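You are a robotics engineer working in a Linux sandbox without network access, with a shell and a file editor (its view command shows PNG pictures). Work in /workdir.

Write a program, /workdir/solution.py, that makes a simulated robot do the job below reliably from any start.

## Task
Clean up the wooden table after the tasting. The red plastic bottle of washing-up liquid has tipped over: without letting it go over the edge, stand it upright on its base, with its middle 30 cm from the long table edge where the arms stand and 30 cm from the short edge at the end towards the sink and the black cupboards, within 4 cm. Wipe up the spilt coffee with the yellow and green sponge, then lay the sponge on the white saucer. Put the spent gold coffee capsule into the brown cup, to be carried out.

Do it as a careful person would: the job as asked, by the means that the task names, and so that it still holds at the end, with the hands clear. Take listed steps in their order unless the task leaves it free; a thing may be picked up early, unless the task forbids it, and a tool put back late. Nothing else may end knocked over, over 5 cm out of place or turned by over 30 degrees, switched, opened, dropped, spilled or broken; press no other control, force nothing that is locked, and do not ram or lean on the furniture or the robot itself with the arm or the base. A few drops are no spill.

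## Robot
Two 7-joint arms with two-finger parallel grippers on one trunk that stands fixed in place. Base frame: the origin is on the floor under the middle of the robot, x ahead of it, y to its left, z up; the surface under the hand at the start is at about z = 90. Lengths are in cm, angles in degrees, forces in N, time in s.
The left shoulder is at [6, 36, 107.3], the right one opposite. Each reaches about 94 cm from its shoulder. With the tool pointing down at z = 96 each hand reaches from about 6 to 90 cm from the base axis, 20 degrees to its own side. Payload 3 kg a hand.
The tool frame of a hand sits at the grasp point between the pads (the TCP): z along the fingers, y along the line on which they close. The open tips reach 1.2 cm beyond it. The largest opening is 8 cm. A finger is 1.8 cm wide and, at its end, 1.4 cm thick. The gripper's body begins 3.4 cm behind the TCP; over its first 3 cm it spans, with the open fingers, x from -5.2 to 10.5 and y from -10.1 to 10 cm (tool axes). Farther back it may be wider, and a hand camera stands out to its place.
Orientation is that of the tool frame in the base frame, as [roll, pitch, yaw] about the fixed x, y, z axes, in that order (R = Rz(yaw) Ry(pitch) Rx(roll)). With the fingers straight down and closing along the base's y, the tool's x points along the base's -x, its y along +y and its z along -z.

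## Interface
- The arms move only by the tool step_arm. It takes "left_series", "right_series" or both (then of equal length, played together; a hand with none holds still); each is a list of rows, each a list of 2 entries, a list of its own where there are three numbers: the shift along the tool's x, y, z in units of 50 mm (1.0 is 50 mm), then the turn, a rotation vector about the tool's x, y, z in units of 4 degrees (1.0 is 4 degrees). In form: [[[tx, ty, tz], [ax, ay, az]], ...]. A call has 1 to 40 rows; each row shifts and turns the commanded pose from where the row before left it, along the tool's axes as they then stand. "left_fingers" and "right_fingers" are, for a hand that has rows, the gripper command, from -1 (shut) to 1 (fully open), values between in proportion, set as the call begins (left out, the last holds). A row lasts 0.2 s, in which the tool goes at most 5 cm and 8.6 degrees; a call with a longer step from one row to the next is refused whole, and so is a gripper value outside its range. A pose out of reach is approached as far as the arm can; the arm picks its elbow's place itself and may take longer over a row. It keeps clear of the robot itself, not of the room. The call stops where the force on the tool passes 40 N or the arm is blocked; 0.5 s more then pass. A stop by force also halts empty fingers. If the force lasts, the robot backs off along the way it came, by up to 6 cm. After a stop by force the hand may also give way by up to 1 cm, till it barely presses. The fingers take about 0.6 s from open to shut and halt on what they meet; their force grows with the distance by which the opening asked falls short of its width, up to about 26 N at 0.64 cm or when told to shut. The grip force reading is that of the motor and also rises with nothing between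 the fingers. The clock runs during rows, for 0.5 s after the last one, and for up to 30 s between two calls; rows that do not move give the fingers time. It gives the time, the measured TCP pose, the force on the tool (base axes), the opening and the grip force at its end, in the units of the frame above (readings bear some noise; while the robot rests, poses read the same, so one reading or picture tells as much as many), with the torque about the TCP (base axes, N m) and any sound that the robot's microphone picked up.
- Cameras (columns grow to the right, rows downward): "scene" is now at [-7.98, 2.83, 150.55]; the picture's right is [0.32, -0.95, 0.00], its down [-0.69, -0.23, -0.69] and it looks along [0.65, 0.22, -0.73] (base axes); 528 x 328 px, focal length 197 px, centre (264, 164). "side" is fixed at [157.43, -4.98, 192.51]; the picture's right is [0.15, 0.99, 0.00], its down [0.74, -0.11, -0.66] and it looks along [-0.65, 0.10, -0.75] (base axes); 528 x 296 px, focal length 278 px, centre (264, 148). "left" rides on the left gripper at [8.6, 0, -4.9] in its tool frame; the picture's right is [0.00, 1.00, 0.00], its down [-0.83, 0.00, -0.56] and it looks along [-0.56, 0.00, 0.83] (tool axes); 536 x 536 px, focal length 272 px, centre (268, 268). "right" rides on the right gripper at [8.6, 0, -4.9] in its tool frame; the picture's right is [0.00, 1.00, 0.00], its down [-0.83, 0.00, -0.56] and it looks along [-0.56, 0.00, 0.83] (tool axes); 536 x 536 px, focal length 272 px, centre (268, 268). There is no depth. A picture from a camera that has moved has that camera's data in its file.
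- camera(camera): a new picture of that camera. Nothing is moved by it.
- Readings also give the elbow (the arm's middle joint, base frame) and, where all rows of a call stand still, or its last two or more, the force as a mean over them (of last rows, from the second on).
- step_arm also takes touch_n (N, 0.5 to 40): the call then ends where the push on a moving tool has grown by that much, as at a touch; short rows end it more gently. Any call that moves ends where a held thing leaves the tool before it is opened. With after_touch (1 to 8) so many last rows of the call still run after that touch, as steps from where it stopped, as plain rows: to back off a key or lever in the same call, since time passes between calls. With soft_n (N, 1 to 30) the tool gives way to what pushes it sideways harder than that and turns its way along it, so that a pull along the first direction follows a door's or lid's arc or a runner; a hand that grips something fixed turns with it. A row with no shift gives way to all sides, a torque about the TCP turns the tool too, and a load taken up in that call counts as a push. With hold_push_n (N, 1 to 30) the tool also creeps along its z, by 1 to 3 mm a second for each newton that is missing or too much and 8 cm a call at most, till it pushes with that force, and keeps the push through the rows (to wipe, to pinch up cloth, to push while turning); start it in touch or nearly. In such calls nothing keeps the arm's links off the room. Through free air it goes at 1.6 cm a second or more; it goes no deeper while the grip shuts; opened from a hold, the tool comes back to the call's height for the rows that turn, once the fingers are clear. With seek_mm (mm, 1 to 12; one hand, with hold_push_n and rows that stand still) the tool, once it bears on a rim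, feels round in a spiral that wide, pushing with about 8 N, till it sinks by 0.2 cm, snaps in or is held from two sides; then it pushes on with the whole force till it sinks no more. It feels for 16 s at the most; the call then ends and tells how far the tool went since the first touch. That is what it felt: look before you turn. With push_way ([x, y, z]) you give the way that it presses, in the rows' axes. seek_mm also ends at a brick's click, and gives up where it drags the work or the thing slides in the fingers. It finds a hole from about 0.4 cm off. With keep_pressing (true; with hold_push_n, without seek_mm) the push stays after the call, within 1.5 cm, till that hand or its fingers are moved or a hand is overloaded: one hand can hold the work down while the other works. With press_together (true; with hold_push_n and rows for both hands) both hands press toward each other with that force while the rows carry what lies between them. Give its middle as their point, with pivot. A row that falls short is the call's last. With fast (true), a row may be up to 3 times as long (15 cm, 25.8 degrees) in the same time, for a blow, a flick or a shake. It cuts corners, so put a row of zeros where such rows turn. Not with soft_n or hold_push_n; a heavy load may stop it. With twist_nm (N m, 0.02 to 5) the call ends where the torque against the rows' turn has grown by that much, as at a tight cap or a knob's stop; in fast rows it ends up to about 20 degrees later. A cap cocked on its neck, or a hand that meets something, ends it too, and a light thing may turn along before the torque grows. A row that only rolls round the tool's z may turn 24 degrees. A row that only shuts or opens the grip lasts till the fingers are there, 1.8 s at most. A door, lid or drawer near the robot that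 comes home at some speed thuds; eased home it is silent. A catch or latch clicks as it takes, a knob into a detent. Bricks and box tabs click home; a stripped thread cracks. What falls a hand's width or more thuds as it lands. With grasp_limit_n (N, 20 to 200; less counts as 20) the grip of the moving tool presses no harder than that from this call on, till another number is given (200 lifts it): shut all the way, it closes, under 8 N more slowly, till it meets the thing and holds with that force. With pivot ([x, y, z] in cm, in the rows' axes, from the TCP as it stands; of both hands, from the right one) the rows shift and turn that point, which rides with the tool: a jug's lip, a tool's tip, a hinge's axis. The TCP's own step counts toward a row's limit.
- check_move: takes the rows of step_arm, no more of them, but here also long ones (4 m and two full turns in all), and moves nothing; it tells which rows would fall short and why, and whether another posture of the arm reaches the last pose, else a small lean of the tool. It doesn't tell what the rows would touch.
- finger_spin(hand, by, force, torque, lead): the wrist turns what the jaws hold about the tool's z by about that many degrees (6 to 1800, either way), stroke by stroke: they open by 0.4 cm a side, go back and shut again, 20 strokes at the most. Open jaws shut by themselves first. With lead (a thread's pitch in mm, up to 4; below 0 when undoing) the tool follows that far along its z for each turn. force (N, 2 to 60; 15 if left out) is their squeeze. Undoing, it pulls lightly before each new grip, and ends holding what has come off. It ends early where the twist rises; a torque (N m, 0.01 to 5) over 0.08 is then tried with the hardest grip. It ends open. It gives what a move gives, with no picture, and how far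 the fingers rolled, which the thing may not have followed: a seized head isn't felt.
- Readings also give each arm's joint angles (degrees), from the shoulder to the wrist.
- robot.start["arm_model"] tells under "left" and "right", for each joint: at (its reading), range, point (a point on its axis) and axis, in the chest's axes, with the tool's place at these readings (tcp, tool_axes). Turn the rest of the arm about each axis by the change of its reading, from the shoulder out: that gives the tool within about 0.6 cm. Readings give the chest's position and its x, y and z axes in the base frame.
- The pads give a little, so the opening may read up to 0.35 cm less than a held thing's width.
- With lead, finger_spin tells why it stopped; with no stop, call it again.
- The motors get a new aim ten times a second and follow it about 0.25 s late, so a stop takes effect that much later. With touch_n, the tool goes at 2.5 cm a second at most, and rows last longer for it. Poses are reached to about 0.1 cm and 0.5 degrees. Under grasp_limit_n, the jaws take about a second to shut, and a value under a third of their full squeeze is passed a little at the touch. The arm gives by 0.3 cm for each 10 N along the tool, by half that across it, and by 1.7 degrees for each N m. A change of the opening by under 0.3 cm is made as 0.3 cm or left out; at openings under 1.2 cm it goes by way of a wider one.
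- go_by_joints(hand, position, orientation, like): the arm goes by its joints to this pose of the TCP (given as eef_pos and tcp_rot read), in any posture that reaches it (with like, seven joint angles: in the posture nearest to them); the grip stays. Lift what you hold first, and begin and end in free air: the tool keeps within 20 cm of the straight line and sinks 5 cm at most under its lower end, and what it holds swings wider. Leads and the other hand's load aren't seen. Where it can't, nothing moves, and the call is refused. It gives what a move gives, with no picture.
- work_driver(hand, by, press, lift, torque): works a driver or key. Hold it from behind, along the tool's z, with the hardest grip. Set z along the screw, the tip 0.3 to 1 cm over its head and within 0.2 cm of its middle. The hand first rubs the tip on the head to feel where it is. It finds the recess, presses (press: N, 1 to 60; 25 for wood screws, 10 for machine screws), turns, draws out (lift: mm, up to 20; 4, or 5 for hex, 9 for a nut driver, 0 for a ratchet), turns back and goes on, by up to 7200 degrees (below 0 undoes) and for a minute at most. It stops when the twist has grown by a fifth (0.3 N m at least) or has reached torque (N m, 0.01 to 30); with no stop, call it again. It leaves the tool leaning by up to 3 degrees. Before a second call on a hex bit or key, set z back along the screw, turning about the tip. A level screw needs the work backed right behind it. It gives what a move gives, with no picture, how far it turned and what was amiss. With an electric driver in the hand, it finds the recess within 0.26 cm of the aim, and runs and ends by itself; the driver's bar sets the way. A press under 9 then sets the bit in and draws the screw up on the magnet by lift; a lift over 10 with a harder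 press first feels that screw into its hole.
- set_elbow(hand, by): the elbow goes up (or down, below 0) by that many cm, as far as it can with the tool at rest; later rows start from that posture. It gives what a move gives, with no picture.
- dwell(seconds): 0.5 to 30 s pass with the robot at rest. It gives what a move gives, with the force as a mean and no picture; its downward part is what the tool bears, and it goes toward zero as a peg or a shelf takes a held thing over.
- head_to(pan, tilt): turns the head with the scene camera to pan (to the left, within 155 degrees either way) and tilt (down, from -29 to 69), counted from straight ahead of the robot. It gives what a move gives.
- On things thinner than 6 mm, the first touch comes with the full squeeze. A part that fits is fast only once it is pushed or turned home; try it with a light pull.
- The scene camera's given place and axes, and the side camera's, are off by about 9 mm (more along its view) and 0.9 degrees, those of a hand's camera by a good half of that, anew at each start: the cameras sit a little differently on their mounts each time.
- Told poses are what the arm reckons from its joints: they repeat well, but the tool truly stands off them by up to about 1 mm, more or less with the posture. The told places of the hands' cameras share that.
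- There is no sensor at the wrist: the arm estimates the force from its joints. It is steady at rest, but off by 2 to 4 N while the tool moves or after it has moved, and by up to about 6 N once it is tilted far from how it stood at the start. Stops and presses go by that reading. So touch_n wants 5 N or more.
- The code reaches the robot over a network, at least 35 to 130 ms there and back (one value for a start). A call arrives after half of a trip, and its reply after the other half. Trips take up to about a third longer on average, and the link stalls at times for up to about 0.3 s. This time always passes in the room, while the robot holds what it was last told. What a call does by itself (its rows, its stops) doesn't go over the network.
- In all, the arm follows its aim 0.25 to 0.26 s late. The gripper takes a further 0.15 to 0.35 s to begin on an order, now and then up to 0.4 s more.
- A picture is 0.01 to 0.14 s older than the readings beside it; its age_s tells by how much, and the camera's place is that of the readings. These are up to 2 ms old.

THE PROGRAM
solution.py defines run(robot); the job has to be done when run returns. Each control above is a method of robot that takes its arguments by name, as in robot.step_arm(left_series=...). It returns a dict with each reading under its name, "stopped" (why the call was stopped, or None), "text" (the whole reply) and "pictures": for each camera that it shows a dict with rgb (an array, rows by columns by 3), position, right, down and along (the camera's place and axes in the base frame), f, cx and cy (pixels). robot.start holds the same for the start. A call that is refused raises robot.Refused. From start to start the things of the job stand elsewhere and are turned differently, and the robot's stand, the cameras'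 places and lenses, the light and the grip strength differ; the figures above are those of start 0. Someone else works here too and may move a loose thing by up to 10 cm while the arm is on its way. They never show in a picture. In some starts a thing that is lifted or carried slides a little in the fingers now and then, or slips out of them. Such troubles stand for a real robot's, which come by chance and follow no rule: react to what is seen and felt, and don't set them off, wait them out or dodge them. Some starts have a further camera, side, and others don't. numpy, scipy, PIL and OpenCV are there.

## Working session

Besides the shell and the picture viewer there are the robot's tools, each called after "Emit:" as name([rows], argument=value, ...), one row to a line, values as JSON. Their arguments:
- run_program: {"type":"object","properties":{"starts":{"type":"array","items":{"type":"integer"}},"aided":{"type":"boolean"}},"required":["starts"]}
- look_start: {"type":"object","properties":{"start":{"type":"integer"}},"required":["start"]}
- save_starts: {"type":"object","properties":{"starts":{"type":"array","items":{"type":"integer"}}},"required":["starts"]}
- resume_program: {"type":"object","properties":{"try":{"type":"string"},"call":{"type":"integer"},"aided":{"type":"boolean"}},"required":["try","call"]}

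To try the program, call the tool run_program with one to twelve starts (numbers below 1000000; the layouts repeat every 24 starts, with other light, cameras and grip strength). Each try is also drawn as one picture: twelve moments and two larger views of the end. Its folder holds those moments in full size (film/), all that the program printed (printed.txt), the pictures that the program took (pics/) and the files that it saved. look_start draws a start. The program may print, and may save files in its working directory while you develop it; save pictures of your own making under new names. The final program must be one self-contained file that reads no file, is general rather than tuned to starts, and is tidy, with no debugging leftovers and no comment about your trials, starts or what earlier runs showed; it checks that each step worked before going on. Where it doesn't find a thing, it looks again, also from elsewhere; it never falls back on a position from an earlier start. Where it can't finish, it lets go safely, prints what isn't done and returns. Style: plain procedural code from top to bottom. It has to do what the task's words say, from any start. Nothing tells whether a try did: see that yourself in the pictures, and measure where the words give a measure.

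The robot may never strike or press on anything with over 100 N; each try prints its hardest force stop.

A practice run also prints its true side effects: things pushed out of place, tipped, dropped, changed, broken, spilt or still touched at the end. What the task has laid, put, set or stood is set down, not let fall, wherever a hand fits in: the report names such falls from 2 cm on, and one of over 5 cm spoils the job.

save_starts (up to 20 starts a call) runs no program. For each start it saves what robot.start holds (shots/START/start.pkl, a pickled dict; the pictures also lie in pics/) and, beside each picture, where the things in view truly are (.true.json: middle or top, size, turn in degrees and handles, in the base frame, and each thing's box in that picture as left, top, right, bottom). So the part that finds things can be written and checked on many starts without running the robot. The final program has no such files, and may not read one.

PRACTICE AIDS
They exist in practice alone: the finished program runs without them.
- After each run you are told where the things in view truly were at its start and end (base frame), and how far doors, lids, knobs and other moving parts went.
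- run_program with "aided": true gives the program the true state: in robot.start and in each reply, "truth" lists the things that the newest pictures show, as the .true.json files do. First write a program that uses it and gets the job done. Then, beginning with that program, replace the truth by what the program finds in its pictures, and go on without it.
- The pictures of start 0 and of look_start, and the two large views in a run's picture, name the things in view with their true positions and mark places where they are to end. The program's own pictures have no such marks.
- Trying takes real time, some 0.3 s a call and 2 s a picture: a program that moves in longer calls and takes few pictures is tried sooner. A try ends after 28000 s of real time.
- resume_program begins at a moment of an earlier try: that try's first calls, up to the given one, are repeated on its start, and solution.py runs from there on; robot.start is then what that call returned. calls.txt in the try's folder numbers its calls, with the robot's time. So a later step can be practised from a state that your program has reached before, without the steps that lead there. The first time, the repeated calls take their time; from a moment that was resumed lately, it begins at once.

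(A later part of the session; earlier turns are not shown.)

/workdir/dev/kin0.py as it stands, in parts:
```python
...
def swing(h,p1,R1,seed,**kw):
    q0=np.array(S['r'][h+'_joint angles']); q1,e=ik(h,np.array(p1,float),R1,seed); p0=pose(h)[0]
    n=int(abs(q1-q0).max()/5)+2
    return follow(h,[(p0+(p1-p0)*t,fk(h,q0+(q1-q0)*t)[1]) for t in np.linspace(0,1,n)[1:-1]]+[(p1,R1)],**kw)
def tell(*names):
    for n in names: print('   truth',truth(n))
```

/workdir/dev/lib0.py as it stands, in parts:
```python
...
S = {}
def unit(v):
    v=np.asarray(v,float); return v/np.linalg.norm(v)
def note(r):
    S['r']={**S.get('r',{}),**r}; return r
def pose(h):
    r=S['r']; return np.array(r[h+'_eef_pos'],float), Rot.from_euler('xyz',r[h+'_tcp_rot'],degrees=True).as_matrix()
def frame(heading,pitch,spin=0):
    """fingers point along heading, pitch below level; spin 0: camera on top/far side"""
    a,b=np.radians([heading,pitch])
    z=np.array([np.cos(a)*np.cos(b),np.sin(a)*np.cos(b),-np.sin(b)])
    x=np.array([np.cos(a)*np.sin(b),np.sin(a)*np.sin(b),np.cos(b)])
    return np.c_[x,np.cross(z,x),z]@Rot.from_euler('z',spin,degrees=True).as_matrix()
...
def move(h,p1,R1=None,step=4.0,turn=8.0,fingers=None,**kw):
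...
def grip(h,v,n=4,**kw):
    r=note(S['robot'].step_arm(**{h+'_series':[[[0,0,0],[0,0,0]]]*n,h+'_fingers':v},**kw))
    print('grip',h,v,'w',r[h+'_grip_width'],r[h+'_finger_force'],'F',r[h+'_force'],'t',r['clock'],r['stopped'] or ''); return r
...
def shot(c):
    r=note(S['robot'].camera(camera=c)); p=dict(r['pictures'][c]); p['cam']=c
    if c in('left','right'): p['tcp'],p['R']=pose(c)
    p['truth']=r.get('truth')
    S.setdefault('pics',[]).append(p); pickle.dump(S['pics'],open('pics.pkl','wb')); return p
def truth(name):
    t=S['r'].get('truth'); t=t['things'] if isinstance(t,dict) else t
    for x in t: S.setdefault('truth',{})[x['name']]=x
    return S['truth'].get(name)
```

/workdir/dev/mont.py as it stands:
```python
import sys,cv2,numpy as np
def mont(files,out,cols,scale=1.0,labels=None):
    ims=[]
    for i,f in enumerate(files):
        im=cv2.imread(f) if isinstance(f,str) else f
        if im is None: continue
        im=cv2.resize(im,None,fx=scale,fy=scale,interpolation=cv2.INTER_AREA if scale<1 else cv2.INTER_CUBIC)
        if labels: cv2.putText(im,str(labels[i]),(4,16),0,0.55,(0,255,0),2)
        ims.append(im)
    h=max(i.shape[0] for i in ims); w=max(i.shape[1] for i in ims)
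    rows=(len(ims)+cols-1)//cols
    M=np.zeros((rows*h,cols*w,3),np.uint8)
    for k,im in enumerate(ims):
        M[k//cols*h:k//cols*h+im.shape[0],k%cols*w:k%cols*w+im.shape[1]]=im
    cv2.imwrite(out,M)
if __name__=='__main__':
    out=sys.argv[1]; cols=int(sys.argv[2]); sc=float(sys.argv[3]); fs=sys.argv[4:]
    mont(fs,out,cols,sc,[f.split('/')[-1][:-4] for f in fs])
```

View /workdir/dev/m.png

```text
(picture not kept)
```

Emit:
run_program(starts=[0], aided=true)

```text
start 0: the program ran to its end; ended at 90 s after 44 calls; force stops 1, the hardest at 54 N; side effects: sponge was laid on the spill, not wiped over it; picture: runs/005_start0/film.png
truly, at the start (base frame, cm): washing-up liquid middle [49.9, 13.1, 92.5], turned -91.0 degrees; tasting table top [70.0, 22.5, 90.0], turned -90.0 degrees; sponge middle [29.1, 53.3, 91.6]; saucer middle [77.1, 35.9, 91.0], turned -175.0 degrees; coffee capsule middle [63.7, 10.3, 91.3], turned 37.0 degrees; coffee cup middle [98.1, 22.7, 92.9], turned 102.0 degrees; kitchen scale tare button middle [51.4, 57.5, 91.9], slid to -0.0 (shut 0.0, open 0.2); kitchen scale middle [60.0, 63.0, 90.9], turned -90.0 degrees; tamper middle [35.9, 13.0, 94.1], turned -90.0 degrees
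truly, at the end (base frame, cm): washing-up liquid middle [49.9, 12.9, 92.5], turned -95.0 degrees; tasting table top [70.0, 22.5, 90.0], turned -90.0 degrees; sponge middle [29.1, 53.3, 91.6]; saucer middle [77.1, 35.9, 91.0], turned -175.0 degrees; coffee capsule middle [63.7, 10.3, 91.3], turned 37.0 degrees; coffee cup middle [98.1, 22.7, 92.9], turned 102.0 degrees; tamper middle [35.9, 13.0, 94.1], turned -90.0 degrees; kitchen scale tare button middle [51.4, 57.5, 91.9], slid to -0.0 (shut 0.0, open 0.2); coffee bag middle [89.2, 6.9, 99.2], turned -109.0 degrees; kitchen scale middle [60.0, 63.0, 90.9], turned -90.0 degrees
truly, parts that move: kitchen scale tare button slides from 0 (shut) to 2 (open) mm: -0 at the start, -0 to -0 on the way, -0 at the end
0.03  0.09  0.01] rot 0.2 F [-2.3, -0.6, -1.1] T [0.03, -0.29, -0.05] w 8.0 0.0 q [32.8, 26.1, 17.1, 98.0, -9.1, 57.1, -121.8] t 58.6 
move right [50.75 12.93 92.6 ] err [ 0.02  0.04 -0.04] rot 0.1 F [-0.8, -0.6, -0.1] T [0.05, -0.12, 0.13] w 8.0 0.0 q [33.0, 29.9, 16.5, 100.0, -10.8, 51.5, -120.9] t 61.2 
grip right -1 w 7.68 26.1 F [-0.7, -0.6, -0.5] t 63.2 
move right [50.75 12.93 97.6 ] err [ 0.03 -0.09  0.02] rot 0.1 F [-1.7, -1.2, -7.4] T [0.15, -0.27, 0.03] w 7.68 26.5 q [32.0, 25.9, 17.8, 98.4, -9.2, 57.0, -121.9] t 65.5 
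S 12
   truth {'name': 'washing-up liquid', 'centre': [50.0, 12.9, 97.5], 'size': [7.8, 5.0, 22.5], 'yaw': -95.0, 'tilt': 83, 'foot_top_z': [93.5, 101.5]}
move right [50.75 12.93 92.6 ] err [-0.01 -0.04  0.03] rot 0.2 F [-0.2, 0.0, -3.2] T [-0.01, -0.11, 0.11] w 7.68 25.7 q [32.2, 29.9, 17.4, 100.0, -10.7, 51.7, -121.0] t 71.1 
grip right 1 w 8.0 0.0 F [-0.2, 1.1, 0.4] t 72.7 
move right [50.75 12.93 97.6 ] err [-0.03 -0.04 -0.12] rot 0.1 F [-0.9, 0.5, -0.8] T [-0.06, -0.04, -0.08] w 8.0 0.0 q [31.4, 26.2, 18.6, 98.2, -9.4, 57.2, -121.8] t 73.7 
   truth {'name': 'washing-up liquid', 'centre': [49.9, 13.0, 92.5], 'size': [7.8, 5.0, 22.5], 'yaw': -95.0, 'tilt': 90, 'foot_top_z': [89.8, 95.2]}
move right [51.64 12.85 97.6 ] err [-0.07  0.05  0.06] rot 0.4 F [-0.4, -0.1, -1.2] T [-0.12, 0.0, -0.09] w 8.0 0.0 q [31.3, 27.1, 18.3, 96.6, -9.6, 57.7, -121.9] t 74.5 
move right [51.64 12.85 92.6 ] err [ 0.03 -0.04  0.03] rot 0.2 F [-0.4, -0.5, 0.8] T [-0.17, -0.07, 0.01] w 8.0 0.1 q [33.2, 30.6, 15.6, 98.7, -10.1, 51.9, -121.6] t 77.1 
grip right -1 w 7.68 26.0 F [-0.2, -0.4, 0.3] t 79.3 
move right [51.64 12.85 97.6 ] err [0.03 0.11 0.  ] rot 0.2 F [-0.3, 1.0, -5.6] T [-0.2, -0.18, -0.13] w 7.68 26.0 q [32.6, 27.1, 16.8, 96.4, -9.1, 57.8, -122.3] t 81.3 
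S 13
   truth {'name': 'washing-up liquid', 'centre': [50.0, 13.1, 96.9], 'size': [7.8, 5.0, 22.5], 'yaw': -95.0, 'tilt': 64, 'foot_top_z': [89.5, 104.4]}
move right [51.64 12.85 92.6 ] err [ 0.03 -0.09  0.13] rot 0.0 F [-1.0, -0.4, 2.1] T [-0.14, -0.48, 0.1] w 7.64 26.3 q [32.7, 30.5, 16.3, 98.6, -10.6, 52.3, -121.5] t 87.0 
grip right 1 w 8.0 0.2 F [-2.7, 0.9, 0.9] t 88.6 
move right [51.64 12.85 97.6 ] err [ 0.01 -0.03 -0.04] rot 0.1 F [0.2, -0.1, 0.1] T [0.04, -0.12, 0.02] w 8.0 0.0 q [32.0, 27.0, 17.5, 96.6, -9.5, 57.7, -122.2] t 89.6 
   truth {'name': 'washing-up liquid', 'centre': [49.9, 12.9, 92.5], 'size': [7.8, 5.0, 22.5], 'yaw': -95.0, 'tilt': 90, 'foot_top_z': [89.8, 95.2]}
```

```bash
cd /workdir; grep -E "^S|truth|grip" $(ls -d runs/* | tail -1)/printed.txt | cut -c1-200
```

```text
grip right -1 w 7.6 26.2 F [-1.1, 0.0, -0.3] t 15.7 
S 9
   truth {'name': 'washing-up liquid', 'centre': [50.1, 13.1, 97.5], 'size': [7.8, 5.0, 22.5], 'yaw': -91.0, 'tilt': 86, 'foot_top_z': [93.9, 101.1]}
grip right 1 w 8.0 0.0 F [0.1, -0.4, -0.4] t 25.3 
   truth {'name': 'washing-up liquid', 'centre': [50.1, 13.0, 92.5], 'size': [7.8, 5.0, 22.5], 'yaw': -91.0, 'tilt': 90, 'foot_top_z': [89.8, 95.2]}
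grip right -1 w 7.72 26.6 F [-0.8, 0.1, -0.7] t 31.9 
S 10
   truth {'name': 'washing-up liquid', 'centre': [50.1, 13.0, 97.5], 'size': [7.8, 5.0, 22.5], 'yaw': -91.0, 'tilt': 90, 'foot_top_z': [94.8, 100.2]}
grip right 1 w 8.0 0.1 F [-1.3, -0.8, 0.0] t 41.0 
   truth {'name': 'washing-up liquid', 'centre': [50.0, 13.0, 92.5], 'size': [7.8, 5.0, 22.5], 'yaw': -91.0, 'tilt': 90, 'foot_top_z': [89.8, 95.2]}
grip right -1 w 7.72 26.1 F [-0.1, 0.7, 0.1] t 47.6 
S 11
   truth {'name': 'washing-up liquid', 'centre': [50.0, 12.9, 92.5], 'size': [7.8, 5.0, 22.5], 'yaw': -96.0, 'tilt': 90, 'foot_top_z': [89.8, 95.2]}
grip right 1 w 8.0 0.0 F [-0.1, 0.8, -0.9] t 57.0 
   truth {'name': 'washing-up liquid', 'centre': [50.0, 13.0, 92.5], 'size': [7.8, 5.0, 22.5], 'yaw': -95.0, 'tilt': 90, 'foot_top_z': [89.8, 95.2]}
grip right -1 w 7.68 26.1 F [-0.7, -0.6, -0.5] t 63.2 
S 12
   truth {'name': 'washing-up liquid', 'centre': [50.0, 12.9, 97.5], 'size': [7.8, 5.0, 22.5], 'yaw': -95.0, 'tilt': 83, 'foot_top_z': [93.5, 101.5]}
grip right 1 w 8.0 0.0 F [-0.2, 1.1, 0.4] t 72.7 
   truth {'name': 'washing-up liquid', 'centre': [49.9, 13.0, 92.5], 'size': [7.8, 5.0, 22.5], 'yaw': -95.0, 'tilt': 90, 'foot_top_z': [89.8, 95.2]}
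grip right -1 w 7.68 26.0 F [-0.2, -0.4, 0.3] t 79.3 
S 13
   truth {'name': 'washing-up liquid', 'centre': [50.0, 13.1, 96.9], 'size': [7.8, 5.0, 22.5], 'yaw': -95.0, 'tilt': 64, 'foot_top_z': [89.5, 104.4]}
grip right 1 w 8.0 0.2 F [-2.7, 0.9, 0.9] t 88.6 
   truth {'name': 'washing-up liquid', 'centre': [49.9, 12.9, 92.5], 'size': [7.8, 5.0, 22.5], 'yaw': -95.0, 'tilt': 90, 'foot_top_z': [89.8, 95.2]}
```

```bash
cd /workdir; grep -v truth runs/005_start0/printed.txt | cut -c1-400 | sed -n 8,30p
```

```text
move right [47.65 13.14 92.6 ] err [-0.   -0.11  0.07] rot 0.1 F [-0.9, -0.4, -2.7] T [0.0, 0.01, 0.1] w 7.57 25.2 q [34.6, 26.5, 16.5, 105.2, -9.1, 49.5, -123.8] t 23.3 
grip right 1 w 8.0 0.0 F [0.1, -0.4, -0.4] t 25.3 
move right [47.65 13.14 97.6 ] err [0.06 0.03 0.  ] rot 0.0 F [-0.6, -0.9, -2.0] T [-0.06, -0.06, -0.09] w 8.0 0.1 q [33.7, 22.8, 17.7, 103.0, -7.8, 55.2, -124.6] t 26.3 
move right [48.85 13.02 97.6 ] err [-0.03  0.03  0.04] rot 0.2 F [-2.2, -1.0, -1.2] T [-0.04, -0.36, -0.06] w 8.0 0.2 q [33.6, 24.1, 17.2, 101.0, -8.4, 56.3, -124.6] t 27.1 
move right [48.85 13.02 92.6 ] err [0.01 0.03 0.01] rot 0.1 F [0.2, -0.8, -0.2] T [0.02, -0.04, 0.12] w 8.0 0.1 q [33.9, 28.0, 16.7, 102.9, -10.2, 50.7, -123.6] t 29.7 
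grip right -1 w 7.72 26.6 F [-0.8, 0.1, -0.7] t 31.9 
move right [48.85 13.02 97.6 ] err [ 0.05 -0.02  0.02] rot 0.1 F [0.1, 0.4, -7.3] T [-0.04, -0.03, 0.0] w 7.72 26.1 q [34.6, 23.8, 16.0, 101.2, -7.9, 56.1, -125.0] t 33.9 
S 10
move right [48.85 13.02 92.6 ] err [-0.    0.01  0.06] rot 0.0 F [-1.4, -0.8, -5.0] T [0.01, -0.21, 0.03] w 7.72 26.3 q [34.8, 27.7, 15.6, 103.2, -9.5, 50.4, -123.9] t 39.5 
grip right 1 w 8.0 0.1 F [-1.3, -0.8, 0.0] t 41.0 
move right [48.85 13.02 97.6 ] err [-0.05 -0.05  0.  ] rot 0.0 F [-0.9, 0.0, -1.7] T [-0.05, -0.09, -0.08] w 8.0 0.1 q [34.0, 23.8, 16.8, 101.5, -8.2, 55.9, -124.7] t 42.0 
move right [49.75 13.   97.6 ] err [-0.    0.03 -0.04] rot 0.2 F [-1.3, -0.2, -0.5] T [-0.16, -0.19, 0.0] w 8.0 0.1 q [33.7, 25.0, 16.7, 99.6, -8.5, 56.6, -125.7] t 42.8 
move right [49.75 13.   92.6 ] err [0.02 0.1  0.01] rot 0.1 F [-0.2, 0.3, 0.1] T [-0.11, -0.16, 0.14] w 8.0 0.1 q [33.9, 28.9, 16.2, 101.4, -10.2, 51.1, -124.6] t 45.4 
grip right -1 w 7.72 26.1 F [-0.1, 0.7, 0.1] t 47.6 
move right [49.75 13.   97.6 ] err [ 0.02  0.03 -0.47] rot 0.1 F [-0.6, -0.7, -1.9] T [0.03, -0.12, -0.2] w 6.71 0.0 q [33.1, 25.4, 17.2, 99.9, -9.0, 56.0, -125.4] t 49.3 stopped in row 7 (right hand): the held thing left the tool; the commanded pose is now the measured one
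S 11
move right [49.75 13.   92.6 ] err [0.2  0.42 3.62] rot 0.6 F [-0.6, 0.7, -0.1] T [0.06, -0.07, -0.07] w 0.0 20.5 q [32.8, 26.5, 17.6, 99.9, -9.5, 54.4, -125.1] t 54.6 stopped in row 6 (right hand): the force on the tool passed its limit at 54 N (the readings are from after the stop); the commanded pose is now the measured one
grip right 1 w 8.0 0.0 F [-0.1, 0.8, -0.9] t 57.0 
move right [49.75 13.   97.6 ] err [-0.01 -0.01 -0.03] rot 0.1 F [-0.7, -0.1, -0.4] T [0.05, -0.07, -0.06] w 8.0 0.1 q [32.3, 24.6, 18.0, 100.6, -9.0, 55.3, -125.4] t 57.8 
move right [50.75 12.93 97.6 ] err [-0.03  0.09  0.01] rot 0.2 F [-2.3, -0.6, -1.1] T [0.03, -0.29, -0.05] w 8.0 0.0 q [32.8, 26.1, 17.1, 98.0, -9.1, 57.1, -121.8] t 58.6 
move right [50.75 12.93 92.6 ] err [ 0.02  0.04 -0.04] rot 0.1 F [-0.8, -0.6, -0.1] T [0.05, -0.12, 0.13] w 8.0 0.0 q [33.0, 29.9, 16.5, 100.0, -10.8, 51.5, -120.9] t 61.2 
grip right -1 w 7.68 26.1 F [-0.7, -0.6, -0.5] t 63.2 
move right [50.75 12.93 97.6 ] err [ 0.03 -0.09  0.02] rot 0.1 F [-1.7, -1.2, -7.4] T [0.15, -0.27, 0.03] w 7.68 26.5 q [32.0, 25.9, 17.8, 98.4, -9.2, 57.0, -121.9] t 65.5 
```

```bash
cd /workdir; cat > dev/e4.py <<'E'
def run(robot):
    S['robot']=robot; note(robot.start); S['model']=robot.start['arm_model']
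    move('right',[35,-40,125])
    Sp=truth('sponge'); c=np.array(Sp['corners'])[:,:2]; e1=c[1]-c[0]; e2=c[2]-c[1]
    e=e1 if np.linalg.norm(e1)>np.linalg.norm(e2) else e2
    hd=(np.degrees(np.arctan2(e[1],e[0]))+90)%180-90
    g=np.r_[Sp['centre'][:2],92.2]; R=frame(hd,90)
    swing('left',g+[0,0,15],R,[-30,0,0,120,0,90,-180]); shot('left')
    move('left',g,step=1.5); shot('left')
    for w in (5.6,5.2,4.8,4.4): grip('left',w/4-1,4); tell('sponge')
    shot('left'); shot('side')
    move('left',g+[0,0,8],step=1.5); shot('left'); tell('sponge')
    c=np.array([42.5,31,92.2]); R=frame(0,90)
    move('left',c+[0,0,15],R); shot('left'); shot('scene')
    move('left',c+[0,9,2]); note(robot.dwell(seconds=1)); print(S['r']['left_force'])
    for dz in (0.4,0.2,0,-0.2,-0.4,-0.6):
        move('left',c+[0,9,dz],step=0.3)
    tell('sponge'); shot('side')
    move('left',c+[0,9,-0.2],step=0.3)
    move('left',c+[0,-6,-0.2],step=1.0,hold_push_n=6); shot('left'); tell('sponge')
    move('left',c+[0,-6,10],step=2); move('left',c+[0,0,18]); shot('left'); shot('scene')
    move('left',c+[0,9,2]); move('left',c+[0,9,0],step=0.5); move('left',c+[0,-6,0],step=1.0,hold_push_n=6)
    move('left',c+[0,-6,10],step=2); move('left',c+[0,0,18]); shot('left'); shot('scene')
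    sa=np.array(truth('saucer')['centre'])
    move('left',sa+[0,0,10],frame(0,85)); shot('left'); move('left',sa+[0,0,0.5],step=0.5,touch_n=5); tell('sponge')
    grip('left',1,5); move('left',sa+[0,0,12]); shot('left'); tell('sponge')
E
cat dev/lib0.py dev/kin0.py dev/e4.py > solution.py
```

```text
(no output)
```

Emit:
run_program(starts=[0], aided=true)

```text
start 0: the program ran to its end; ended at 61 s after 45 calls; force stops 0; side effects: none; picture: runs/006_start0/film.png
truly, at the start (base frame, cm): washing-up liquid middle [49.9, 13.1, 92.5], turned -91.0 degrees; tasting table top [70.0, 22.5, 90.0], turned -90.0 degrees; sponge middle [29.1, 53.3, 91.6]; saucer middle [77.1, 35.9, 91.0], turned -175.0 degrees; coffee capsule middle [63.7, 10.3, 91.3], turned 37.0 degrees; coffee cup middle [98.1, 22.7, 92.9], turned 102.0 degrees; kitchen scale tare button middle [51.4, 57.5, 91.9], slid to -0.0 (shut 0.0, open 0.2); kitchen scale middle [60.0, 63.0, 90.9], turned -90.0 degrees; tamper middle [35.9, 13.0, 94.1], turned -90.0 degrees
truly, at the end (base frame, cm): washing-up liquid middle [49.9, 13.1, 92.5], turned -91.0 degrees; tasting table top [70.0, 22.5, 90.0], turned -90.0 degrees; sponge middle [77.4, 36.0, 92.7]; saucer middle [77.1, 36.0, 91.0], turned -176.0 degrees; coffee capsule middle [63.7, 10.3, 91.3], turned 37.0 degrees; coffee cup middle [98.1, 22.7, 92.9], turned 102.0 degrees; server lid middle [88.3, 53.3, 101.7], turned -86.0 degrees; coffee server middle [88.2, 54.4, 96.0], turned -86.0 degrees; coffee bag middle [89.2, 6.9, 99.2], turned -109.0 degrees; kitchen scale middle [60.0, 63.0, 90.9], turned -90.0 degrees
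truly, parts that move: kitchen scale tare button slides from 0 (shut) to 2 (open) mm: -0 at the start, -0 to -0 on the way, -0 at the end
03, 0.04] w 4.37 7.3 q [45.9, -14.4, -31.6, 158.8, -14.2, 34.2, -153.1] t 36.3 
   truth {'name': 'sponge', 'centre': [42.6, 25.2, 91.6], 'corners': [[46.9, 22.1, 92.9], [47.0, 28.3, 90.4], [38.2, 28.3, 90.4], [38.2, 22.1, 92.8]], 'top_z': 93.3}
move left [ 42.5  25.  102.2] err [-0.05 -0.09 -0.22] rot 0.3 F [-0.7, 1.3, -0.5] T [-0.24, -0.12, 0.1] w 4.37 6.0 q [43.7, -28.6, -26.6, 152.6, -15.5, 54.1, -150.9] t 38.2 
move left [ 42.5  31.  110.2] err [0.04 0.   0.  ] rot 0.1 F [-0.4, 0.7, -1.7] T [-0.17, -0.13, 0.06] w 4.37 7.0 q [39.2, -38.1, -27.2, 145.9, -17.6, 69.6, -156.7] t 39.4 
move left [42.5 40.  94.2] err [-0.15  0.04  0.  ] rot 0.2 F [-0.2, 1.4, -1.0] T [-0.28, 0.12, 0.24] w 4.37 6.6 q [34.1, -25.4, -44.4, 159.7, -26.7, 42.1, -167.1] t 41.4 
move left [42.5 40.  92.2] err [0.08 0.01 0.01] rot 0.1 F [-0.2, 1.0, 0.1] T [-0.13, -0.01, 0.17] w 4.37 6.5 q [35.8, -21.1, -46.5, 160.2, -25.7, 37.3, -167.9] t 43.0 
move left [42.5 25.  92.2] err [ 0.16 -0.05 -0.49] rot 0.3 F [-1.0, 6.6, 6.5] T [-0.05, -0.11, 0.05] w 4.41 7.6 q [49.1, -14.4, -34.8, 158.4, -15.4, 34.3, -152.1] t 46.8 
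move left [ 42.5  25.  102.2] err [-0.04  0.06 -0.19] rot 0.3 F [-0.6, 1.2, -2.1] T [-0.1, -0.11, -0.03] w 4.37 6.7 q [46.0, -29.4, -29.1, 152.6, -17.2, 54.6, -149.8] t 48.5 
move left [ 42.5  31.  110.2] err [-0.02 -0.05 -0.01] rot 0.1 F [0.7, -0.3, -2.1] T [0.05, -0.09, -0.03] w 4.37 6.5 q [41.5, -38.9, -29.1, 145.9, -19.0, 70.0, -155.4] t 49.7 
move left [ 77.1  35.9 101. ] err [ 0.02  0.07 -0.15] rot 0.4 F [0.2, -0.2, 0.1] T [0.02, -0.11, 0.03] w 4.37 6.3 q [30.7, 35.6, -39.4, 86.6, 25.0, 61.8, -193.6] t 52.9 
move left [77.1 35.9 91.5] err [0.07 0.14 1.02] rot 0.1 F [-0.5, 1.7, 1.0] T [-0.29, -0.14, 0.01] w 4.37 6.8 q [28.8, 41.1, -35.8, 90.0, 28.4, 53.3, -195.7] t 57.5 stopped in row 19 (left hand): the force on the tool changed by as much as was asked; the commanded pose now lies on the row's line, as far along as the tool got
   truth {'name': 'sponge', 'centre': [77.3, 36.0, 92.4], 'corners': [[81.7, 32.9, 91.4], [81.7, 39.0, 91.5], [73.0, 39.0, 91.3], [73.0, 32.9, 91.3]], 'top_z': 94.3}
grip left 1 w 8.0 1.1 F [-0.6, 1.6, 3.3] t 59.5 
move left [ 77.1  35.9 103. ] err [-0.01  0.1  -0.22] rot 0.1 F [0.1, 0.7, -1.9] T [-0.14, 0.03, -0.03] w 7.96 0.0 q [30.3, 34.3, -39.2, 85.3, 23.5, 63.8, -192.7] t 60.6 
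   truth {'name': 'sponge', 'centre': [77.4, 36.0, 92.7], 'corners': [[81.8, 33.0, 91.5], [81.9, 39.0, 91.5], [72.9, 39.1, 94.0], [72.8, 33.1, 93.9]], 'top_z': 94.4}
```

```bash
cd /workdir; R=$(ls -d runs/* | tail -1); sed -e 's/q \[[^]]*\]//' $R/printed.txt | cut -c1-230 | head -34; python3 dev/mont.py dev/m.png 4 0.75 $(ls $R/pics/*.png | grep -v 000_ | sort| head -16)
```

```text
move right [ 35. -40. 125.] err [-0.07  0.04 -0.02] rot 0.2 F [0.0, 0.6, -0.7] T [0.11, -0.09, -0.02] w 8.0 0.0  t 2.8 
follow left [ 29.1  53.3 107.2] err [-0.04  0.    0.21] rot 0.3 F [0.0, 1.1, -1.4] T [-0.24, 0.01, 0.08] w 8.0 0.0  t 10.0 
move left [29.1 53.3 92.2] err [-0.07 -0.03  0.01] rot 0.2 F [-0.8, 1.1, -0.2] T [-0.18, -0.17, 0.22] w 8.0 0.0  t 12.9 
grip left 0.3999999999999999 w 5.73 3.1 F [-0.9, 1.1, -0.6] t 14.8 
   truth {'name': 'sponge', 'centre': [29.1, 53.3, 91.6], 'corners': [[34.5, 53.3, 92.9], [31.1, 58.3, 92.9], [23.7, 53.3, 92.9], [27.1, 48.3, 92.9]], 'top_z': 93.2}
grip left 0.30000000000000004 w 5.11 5.2 F [-0.9, 1.2, -0.5] t 15.8 stopped in row 2 (left hand): the held thing left the tool; the commanded pose is now the measured one
   truth {'name': 'sponge', 'centre': [29.1, 53.3, 91.6], 'corners': [[34.5, 53.2, 92.9], [31.1, 58.3, 92.9], [23.7, 53.3, 92.9], [27.2, 48.3, 90.3]], 'top_z': 93.2}
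grip left 0.19999999999999996 w 4.91 5.3 F [-0.8, 1.2, -0.6] t 17.4 
   truth {'name': 'sponge', 'centre': [29.1, 53.3, 91.6], 'corners': [[34.5, 53.2, 90.3], [31.1, 58.3, 92.9], [23.7, 53.3, 90.3], [27.2, 48.3, 90.3]], 'top_z': 93.2}
grip left 0.10000000000000009 w 4.37 6.5 F [-0.8, 1.1, -0.4] t 18.4 stopped in row 1 (left hand): the held thing left the tool; the commanded pose is now the measured one
   truth {'name': 'sponge', 'centre': [29.1, 53.3, 91.7], 'corners': [[34.4, 53.2, 90.3], [31.0, 58.3, 90.4], [23.8, 53.4, 90.4], [27.2, 48.3, 90.4]], 'top_z': 93.3}
move left [ 29.1  53.3 100.2] err [-0.07 -0.04 -0.01] rot 0.0 F [-0.7, 1.0, -1.5] T [-0.24, -0.08, 0.13] w 4.37 6.7  t 20.4 
   truth {'name': 'sponge', 'centre': [29.1, 53.3, 99.6], 'corners': [[34.4, 53.2, 98.3], [31.0, 58.3, 98.3], [23.8, 53.4, 98.3], [27.2, 48.3, 98.3]], 'top_z': 101.2}
move left [ 42.5  31.  107.2] err [ 0.03 -0.04  0.01] rot 0.4 F [-1.0, 0.9, -0.1] T [-0.13, 0.03, 0.21] w 4.37 6.5  t 22.5 
move left [42.5 40.  94.2] err [-0.04  0.    0.02] rot 0.4 F [-0.1, 1.0, -0.4] T [-0.19, -0.15, 0.08] w 4.37 5.8  t 24.1 
[0.1, 0.8, -0.7]
move left [42.5 40.  92.6] err [-0.01  0.02 -0.  ] rot 0.0 F [0.4, 0.7, -1.9] T [-0.11, 0.02, 0.13] w 4.37 6.0  t 27.5 
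move left [42.5 40.  92.4] err [-0.02  0.02 -0.01] rot 0.0 F [0.5, 1.0, -1.4] T [-0.04, -0.12, 0.0] w 4.37 6.5  t 28.3 
move left [42.5 40.  92.2] err [-0.03  0.02  0.02] rot 0.0 F [0.4, 1.3, -0.5] T [-0.1, -0.07, 0.05] w 4.37 6.3  t 29.1 
move left [42.5 40.  92. ] err [ 0.02 -0.05  0.03] rot 0.0 F [-0.5, 2.1, 2.4] T [-0.07, 0.2, 0.12] w 4.37 7.0  t 29.8 
move left [42.5 40.  91.8] err [0.05 0.01 0.12] rot 0.1 F [-0.8, 0.6, 4.1] T [-0.15, 0.03, 0.18] w 4.37 6.8  t 30.6 
move left [42.5 40.  91.6] err [ 0.04 -0.03  0.16] rot 0.1 F [-0.7, 2.1, 8.3] T [-0.07, 0.1, 0.1] w 4.41 7.5  t 31.6 
   truth {'name': 'sponge', 'centre': [42.6, 40.0, 91.6], 'corners': [[46.9, 36.9, 91.9], [47.0, 43.0, 90.3], [38.2, 43.0, 90.3], [38.2, 37.0, 90.3]], 'top_z': 93.2}
move left [42.5 40.  92. ] err [-0.02  0.03 -0.16] rot 0.1 F [0.2, 1.3, 4.6] T [-0.12, 0.01, 0.08] w 4.37 6.8  t 32.5 
move left [42.5 25.  92. ] err [ 0.02  0.15 -0.24] rot 0.3 F [-0.4, 4.5, 4.7] T [-0.01, -0.03, 0.04] w 4.37 7.3  t 36.3 
   truth {'name': 'sponge', 'centre': [42.6, 25.2, 91.6], 'corners': [[46.9, 22.1, 92.9], [47.0, 28.3, 90.4], [38.2, 28.3, 90.4], [38.2, 22.1, 92.8]], 'top_z': 93.3}
move left [ 42.5  25.  102.2] err [-0.05 -0.09 -0.22] rot 0.3 F [-0.7, 1.3, -0.5] T [-0.24, -0.12, 0.1] w 4.37 6.0  t 38.2 
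move left [ 42.5  31.  110.2] err [0.04 0.   0.  ] rot 0.1 F [-0.4, 0.7, -1.7] T [-0.17, -0.13, 0.06] w 4.37 7.0  t 39.4 
move left [42.5 40.  94.2] err [-0.15  0.04  0.  ] rot 0.2 F [-0.2, 1.4, -1.0] T [-0.28, 0.12, 0.24] w 4.37 6.6  t 41.4 
move left [42.5 40.  92.2] err [0.08 0.01 0.01] rot 0.1 F [-0.2, 1.0, 0.1] T [-0.13, -0.01, 0.17] w 4.37 6.5  t 43.0 
move left [42.5 25.  92.2] err [ 0.16 -0.05 -0.49] rot 0.3 F [-1.0, 6.6, 6.5] T [-0.05, -0.11, 0.05] w 4.41 7.6  t 46.8 
move left [ 42.5  25.  102.2] err [-0.04  0.06 -0.19] rot 0.3 F [-0.6, 1.2, -2.1] T [-0.1, -0.11, -0.03] w 4.37 6.7  t 48.5 
move left [ 42.5  31.  110.2] err [-0.02 -0.05 -0.01] rot 0.1 F [0.7, -0.3, -2.1] T [0.05, -0.09, -0.03] w 4.37 6.5  t 49.7 
move left [ 77.1  35.9 101. ] err [ 0.02  0.07 -0.15] rot 0.4 F [0.2, -0.2, 0.1] T [0.02, -0.11, 0.03] w 4.37 6.3  t 52.9 
```

View /workdir/dev/m.png

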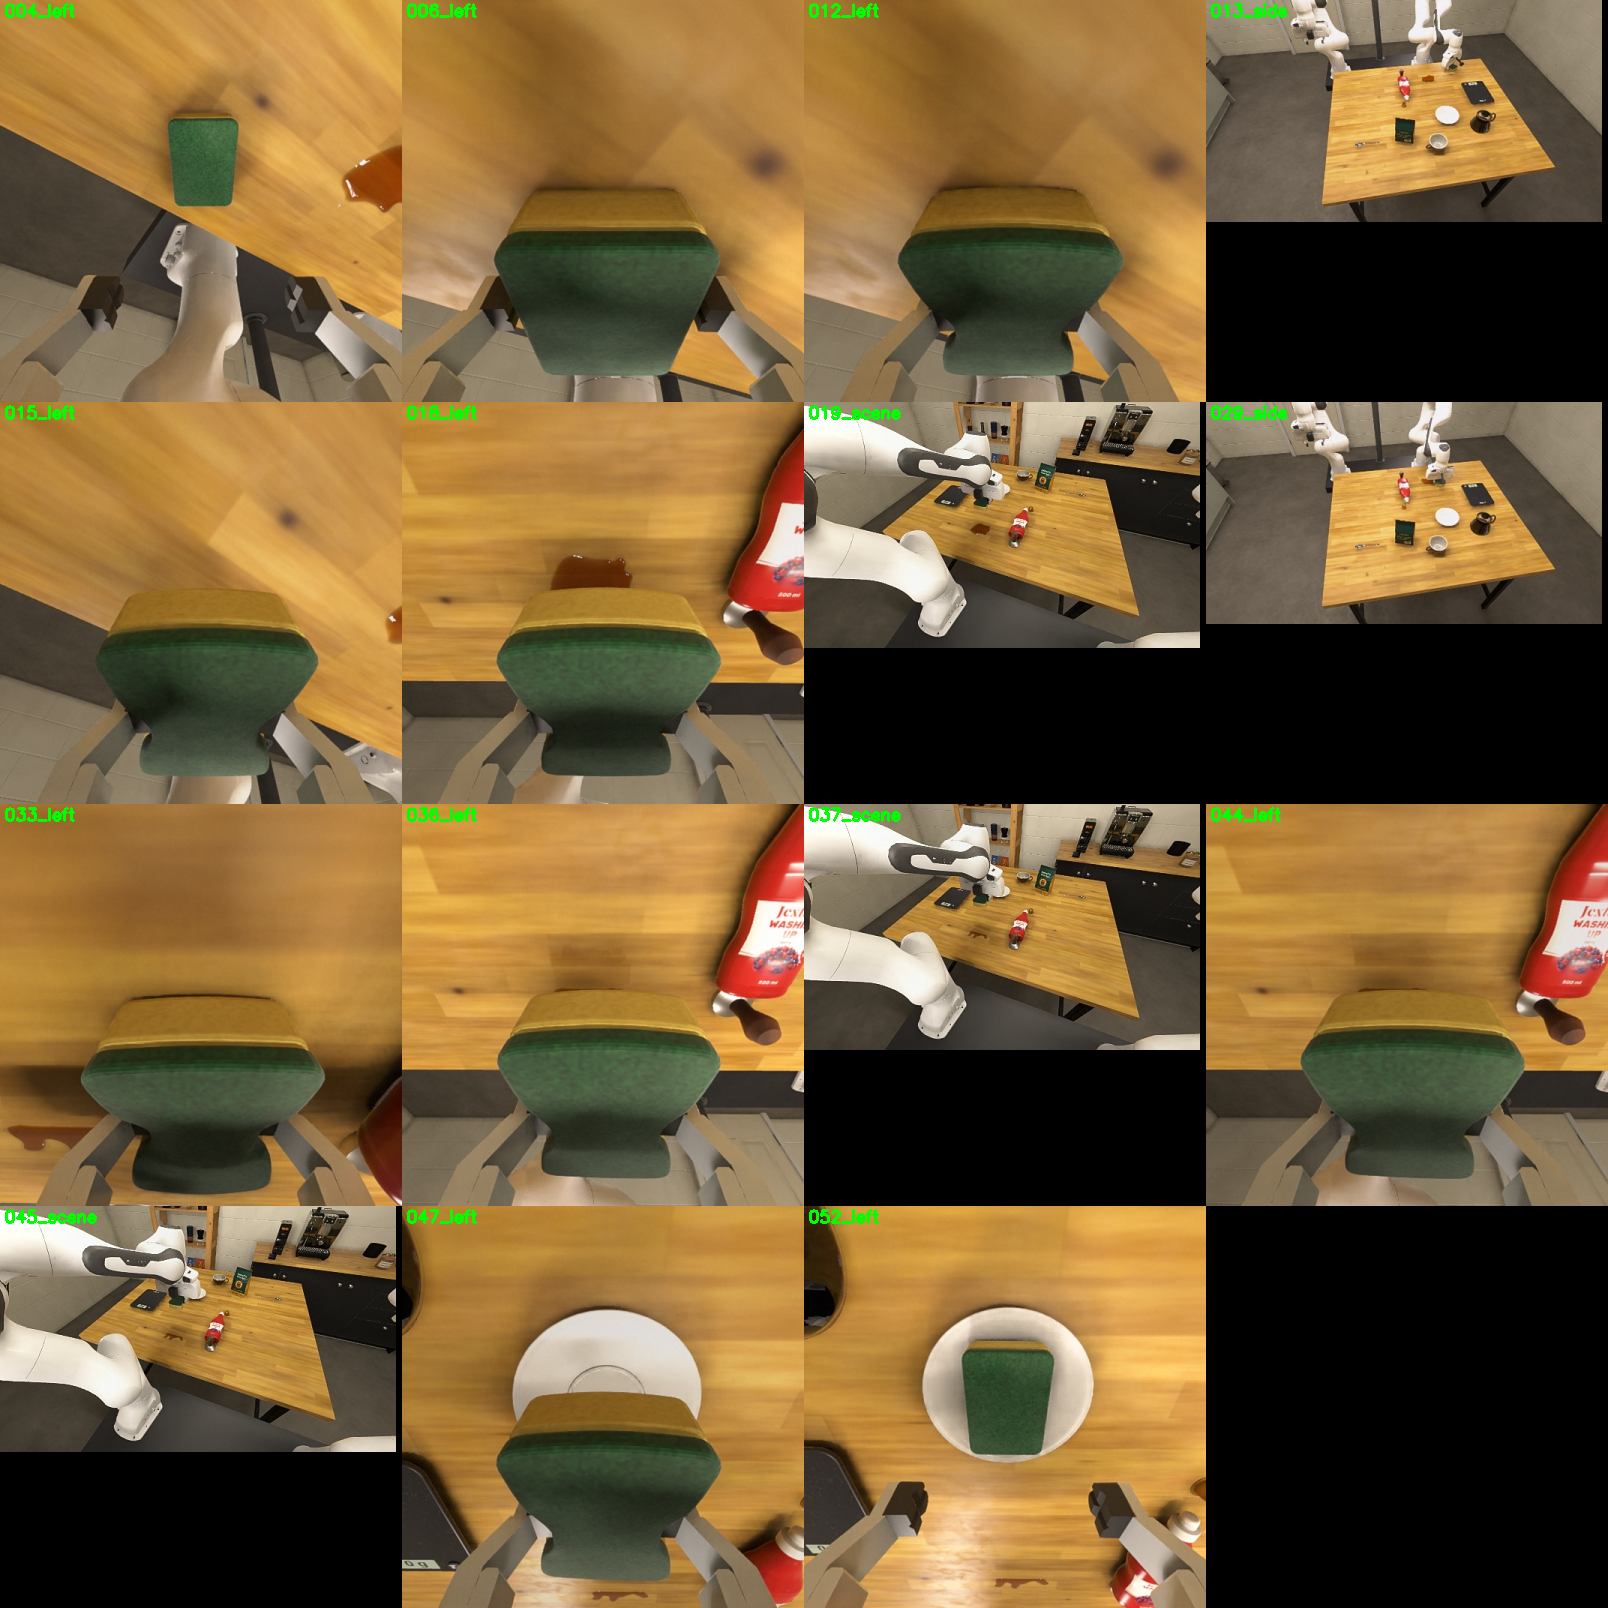

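```bash
cd /workdir; python3 - <<'E'
import json,glob,numpy as np
np.set_printoptions(precision=1,suppress=True)
for s in range(24):
    th={}
    for k in (s,s+24):
      for f in glob.glob(f'shots/{k}/pics/*.true.json'):
        for t in json.load(open(f))['things']: th[t['name']]=t
    C=th['coffee cup']; c=np.array(C['centre'][:2]); h=np.array(C['handles'][0][:2])-c; h/=np.linalg.norm(h); c=c-1.3*h
    T=np.array(th['tasting table']['top'][:2])
    sh={'L':np.array([6,36]),'R':np.array([6,-36])}
    a=min(sh,key=lambda k:np.linalg.norm(c-sh[k])); d=(c-sh[a]); D=np.linalg.norm(d); d/=D; n=np.array([-d[1],d[0]])
    loc=lambda p:np.array([(p-c)@d,(p-c)@n])
    cap=np.array(th['coffee capsule']['centre'][:2])
    print(s,a,'%.1f'%D,'handle %4.0f'%np.degrees(np.arctan2(h@n,h@d)),'jug',loc(T+[18.2,31.9]),'bag',loc(T+[19.2,-15.6]),'saucer',loc(np.array(th['saucer']['centre'][:2])),'cap L %.0f R %.0f'%tuple(np.linalg.norm(cap-sh[k]) for k in 'LR'),[ (k,np.array(v['centre'][:2])-T) for k,v in th.items() if k in('coffee bag','coffee server')])
E
```

```text
0 L 92.6 handle  -70 jug [-13.5  28.9] bag [ -6.3 -18. ] saucer [-22.1   9.1] cap L 63 R 74 []
1 L 90.3 handle   48 jug [-10.8  22.4] bag [ -1.6 -24.2] saucer [-41.4   5.7] cap L 60 R 76 []
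2 L 88.8 handle   35 jug [-7.5 31.7] bag [  8.9 -12.8] saucer [-27.1   3.3] cap L 91 R 107 []
3 L 93.4 handle    0 jug [-12.3  31.3] bag [ -9.5 -16.1] saucer [-41.6 -11.3] cap L 72 R 92 []
4 L 86.0 handle  -46 jug [-7.1 24.6] bag [  3.3 -21.8] saucer [-27.7  -1.8] cap L 65 R 100 []
5 R 93.8 handle  -34 jug [-5.6 24.7] bag [-13.3 -22.2] saucer [-30.6  12.3] cap L 93 R 81 [('coffee server', array([18.2, 32. ]))]
6 L 92.9 handle   91 jug [-14.7  25.4] bag [  1.8 -19.1] saucer [-37.   -8.1] cap L 111 R 71 []
7 R 92.6 handle -178 jug [ 5.6 27.7] bag [-10.1 -17.1] saucer [-21.   23.2] cap L 76 R 82 [('coffee server', array([18.2, 32. ])), ('coffee bag', array([ 19.2, -15.5]))]
8 L 89.0 handle    3 jug [-3.4 16.8] bag [  5.  -29.9] saucer [-20.3   4.3] cap L 70 R 76 []
9 L 94.0 handle   62 jug [-14.4  21.9] bag [ -5.4 -24.7] saucer [-37. -10.] cap L 71 R 104 []
10 L 94.2 handle   36 jug [-15.9  26.4] bag [ -4.3 -19.6] saucer [-40.9   8.9] cap L 74 R 93 []
11 L 93.7 handle   40 jug [-6.4 30. ] bag [  8.4 -15.1] saucer [-25.6  -8.2] cap L 94 R 88 []
12 L 92.3 handle  166 jug [-11.5  17.4] bag [ -5.3 -29.7] saucer [-38.  -21.6] cap L 66 R 103 [('coffee bag', array([ 19.2, -15.5]))]
13 L 80.5 handle -158 jug [-1.8 25.1] bag [  9.  -21.1] saucer [-22.8 -12. ] cap L 75 R 72 []
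14 L 91.9 handle   33 jug [-12.4  21.2] bag [  1.7 -24.2] saucer [-33.2 -23.9] cap L 85 R 85 [('coffee server', array([18.2, 32. ])), ('coffee bag', array([ 19.2, -15.5]))]
15 R 94.3 handle -175 jug [ 4.2 26.5] bag [-12.1 -18.1] saucer [-30.6  18.3] cap L 83 R 80 [('coffee server', array([18.2, 31.9]))]
16 L 90.4 handle   98 jug [-2.8 29. ] bag [ 13.9 -15.5] saucer [-27.   10.3] cap L 58 R 70 []
17 L 91.7 handle  -31 jug [-12.7  22.7] bag [  2.3 -22.4] saucer [-36.1 -22.4] cap L 74 R 87 [('coffee bag', array([ 19.2, -15.5]))]
18 R 93.2 handle   82 jug [-8.6 35.1] bag [-10.6 -12.4] saucer [-35.2  13.8] cap L 96 R 87 [('coffee server', array([18.2, 31.9]))]
19 L 90.8 handle -163 jug [-9.7 13.7] bag [ -2.7 -33.3] saucer [-38.2 -23.9] cap L 45 R 80 []
20 L 90.3 handle  -67 jug [-9.7 16.5] bag [  1.7 -29.6] saucer [-42.4  -0.1] cap L 66 R 64 []
21 L 88.4 handle    5 jug [-2.5 17.2] bag [  3.4 -29.9] saucer [-26.8  -9.6] cap L 77 R 82 []
22 L 91.3 handle -158 jug [-12.   21.6] bag [  2.4 -23.7] saucer [-36.6  -9.2] cap L 84 R 72 []
23 L 93.9 handle  -61 jug [-12.8  22.8] bag [ -9.2 -24.6] saucer [-35.6  10.8] cap L 63 R 78 []
```

```bash
cd /workdir; cat > dev/e5.py <<'E'
def run(robot):
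    S['robot']=robot; note(robot.start); S['model']=robot.start['arm_model']
    C=truth('coffee cup'); c=np.array(C['centre'][:2]); hh=unit(np.array(C['handles'][0][:2])-c); c=c-1.3*hh
    h='left' if c[1]>0 else 'right'; o='right' if h=='left' else 'left'; sy=36 if h=='left' else -36
    move(o,[35,-sy*1.3,125])
    cap=np.array(truth('coffee capsule')['centre']); sh=np.array([6,sy,0])
    hd=np.degrees(np.arctan2(cap[1]-sy,cap[0]-6)); R=frame(hd,80); g=np.r_[cap[:2],92.0]
    swing(h,g+[0,0,20],R,[hd*(-1 if h=='left' else 1),20,0,90,0,90,-180]); move(h,g+[0,0,6],fingers=0.3); shot(h)
    move(h,g,step=1); grip(h,-1,6); shot(h); tell('coffee capsule')
    move(h,g+[0,0,12],step=1.5); shot(h); tell('coffee capsule'); w=S['r'][h+'_grip_width']
    d=np.r_[c,0]-sh; D=np.linalg.norm(d); d/=D; hd=np.degrees(np.arctan2(d[1],d[0])); R=frame(hd,45)
    t=sh+d*min(92.3,D-0.8)
    move(h,t-d*6+[0,0,104],R); shot(h); move(h,t+[0,0,100],R); shot(h); tell('coffee capsule')
    move(h,t+[0,0,94.2],R,step=0.3,touch_n=5); shot(h); shot('side'); tell('coffee capsule','coffee cup')
    move(h,pose(h)[0]+[0,0,0.4]); tell('coffee capsule')
    grip(h,(w+0.9)/4-1,6); shot(h); tell('coffee capsule','coffee cup')
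    move(h,t+[0,0,100],R,step=1); move(h,t-d*4+[0,0,106],R); shot(h); move(h,t-d*25+[0,0,115],frame(hd,60))
E
cat dev/lib0.py dev/kin0.py dev/e5.py > solution.py
```

```text
(no output)
```

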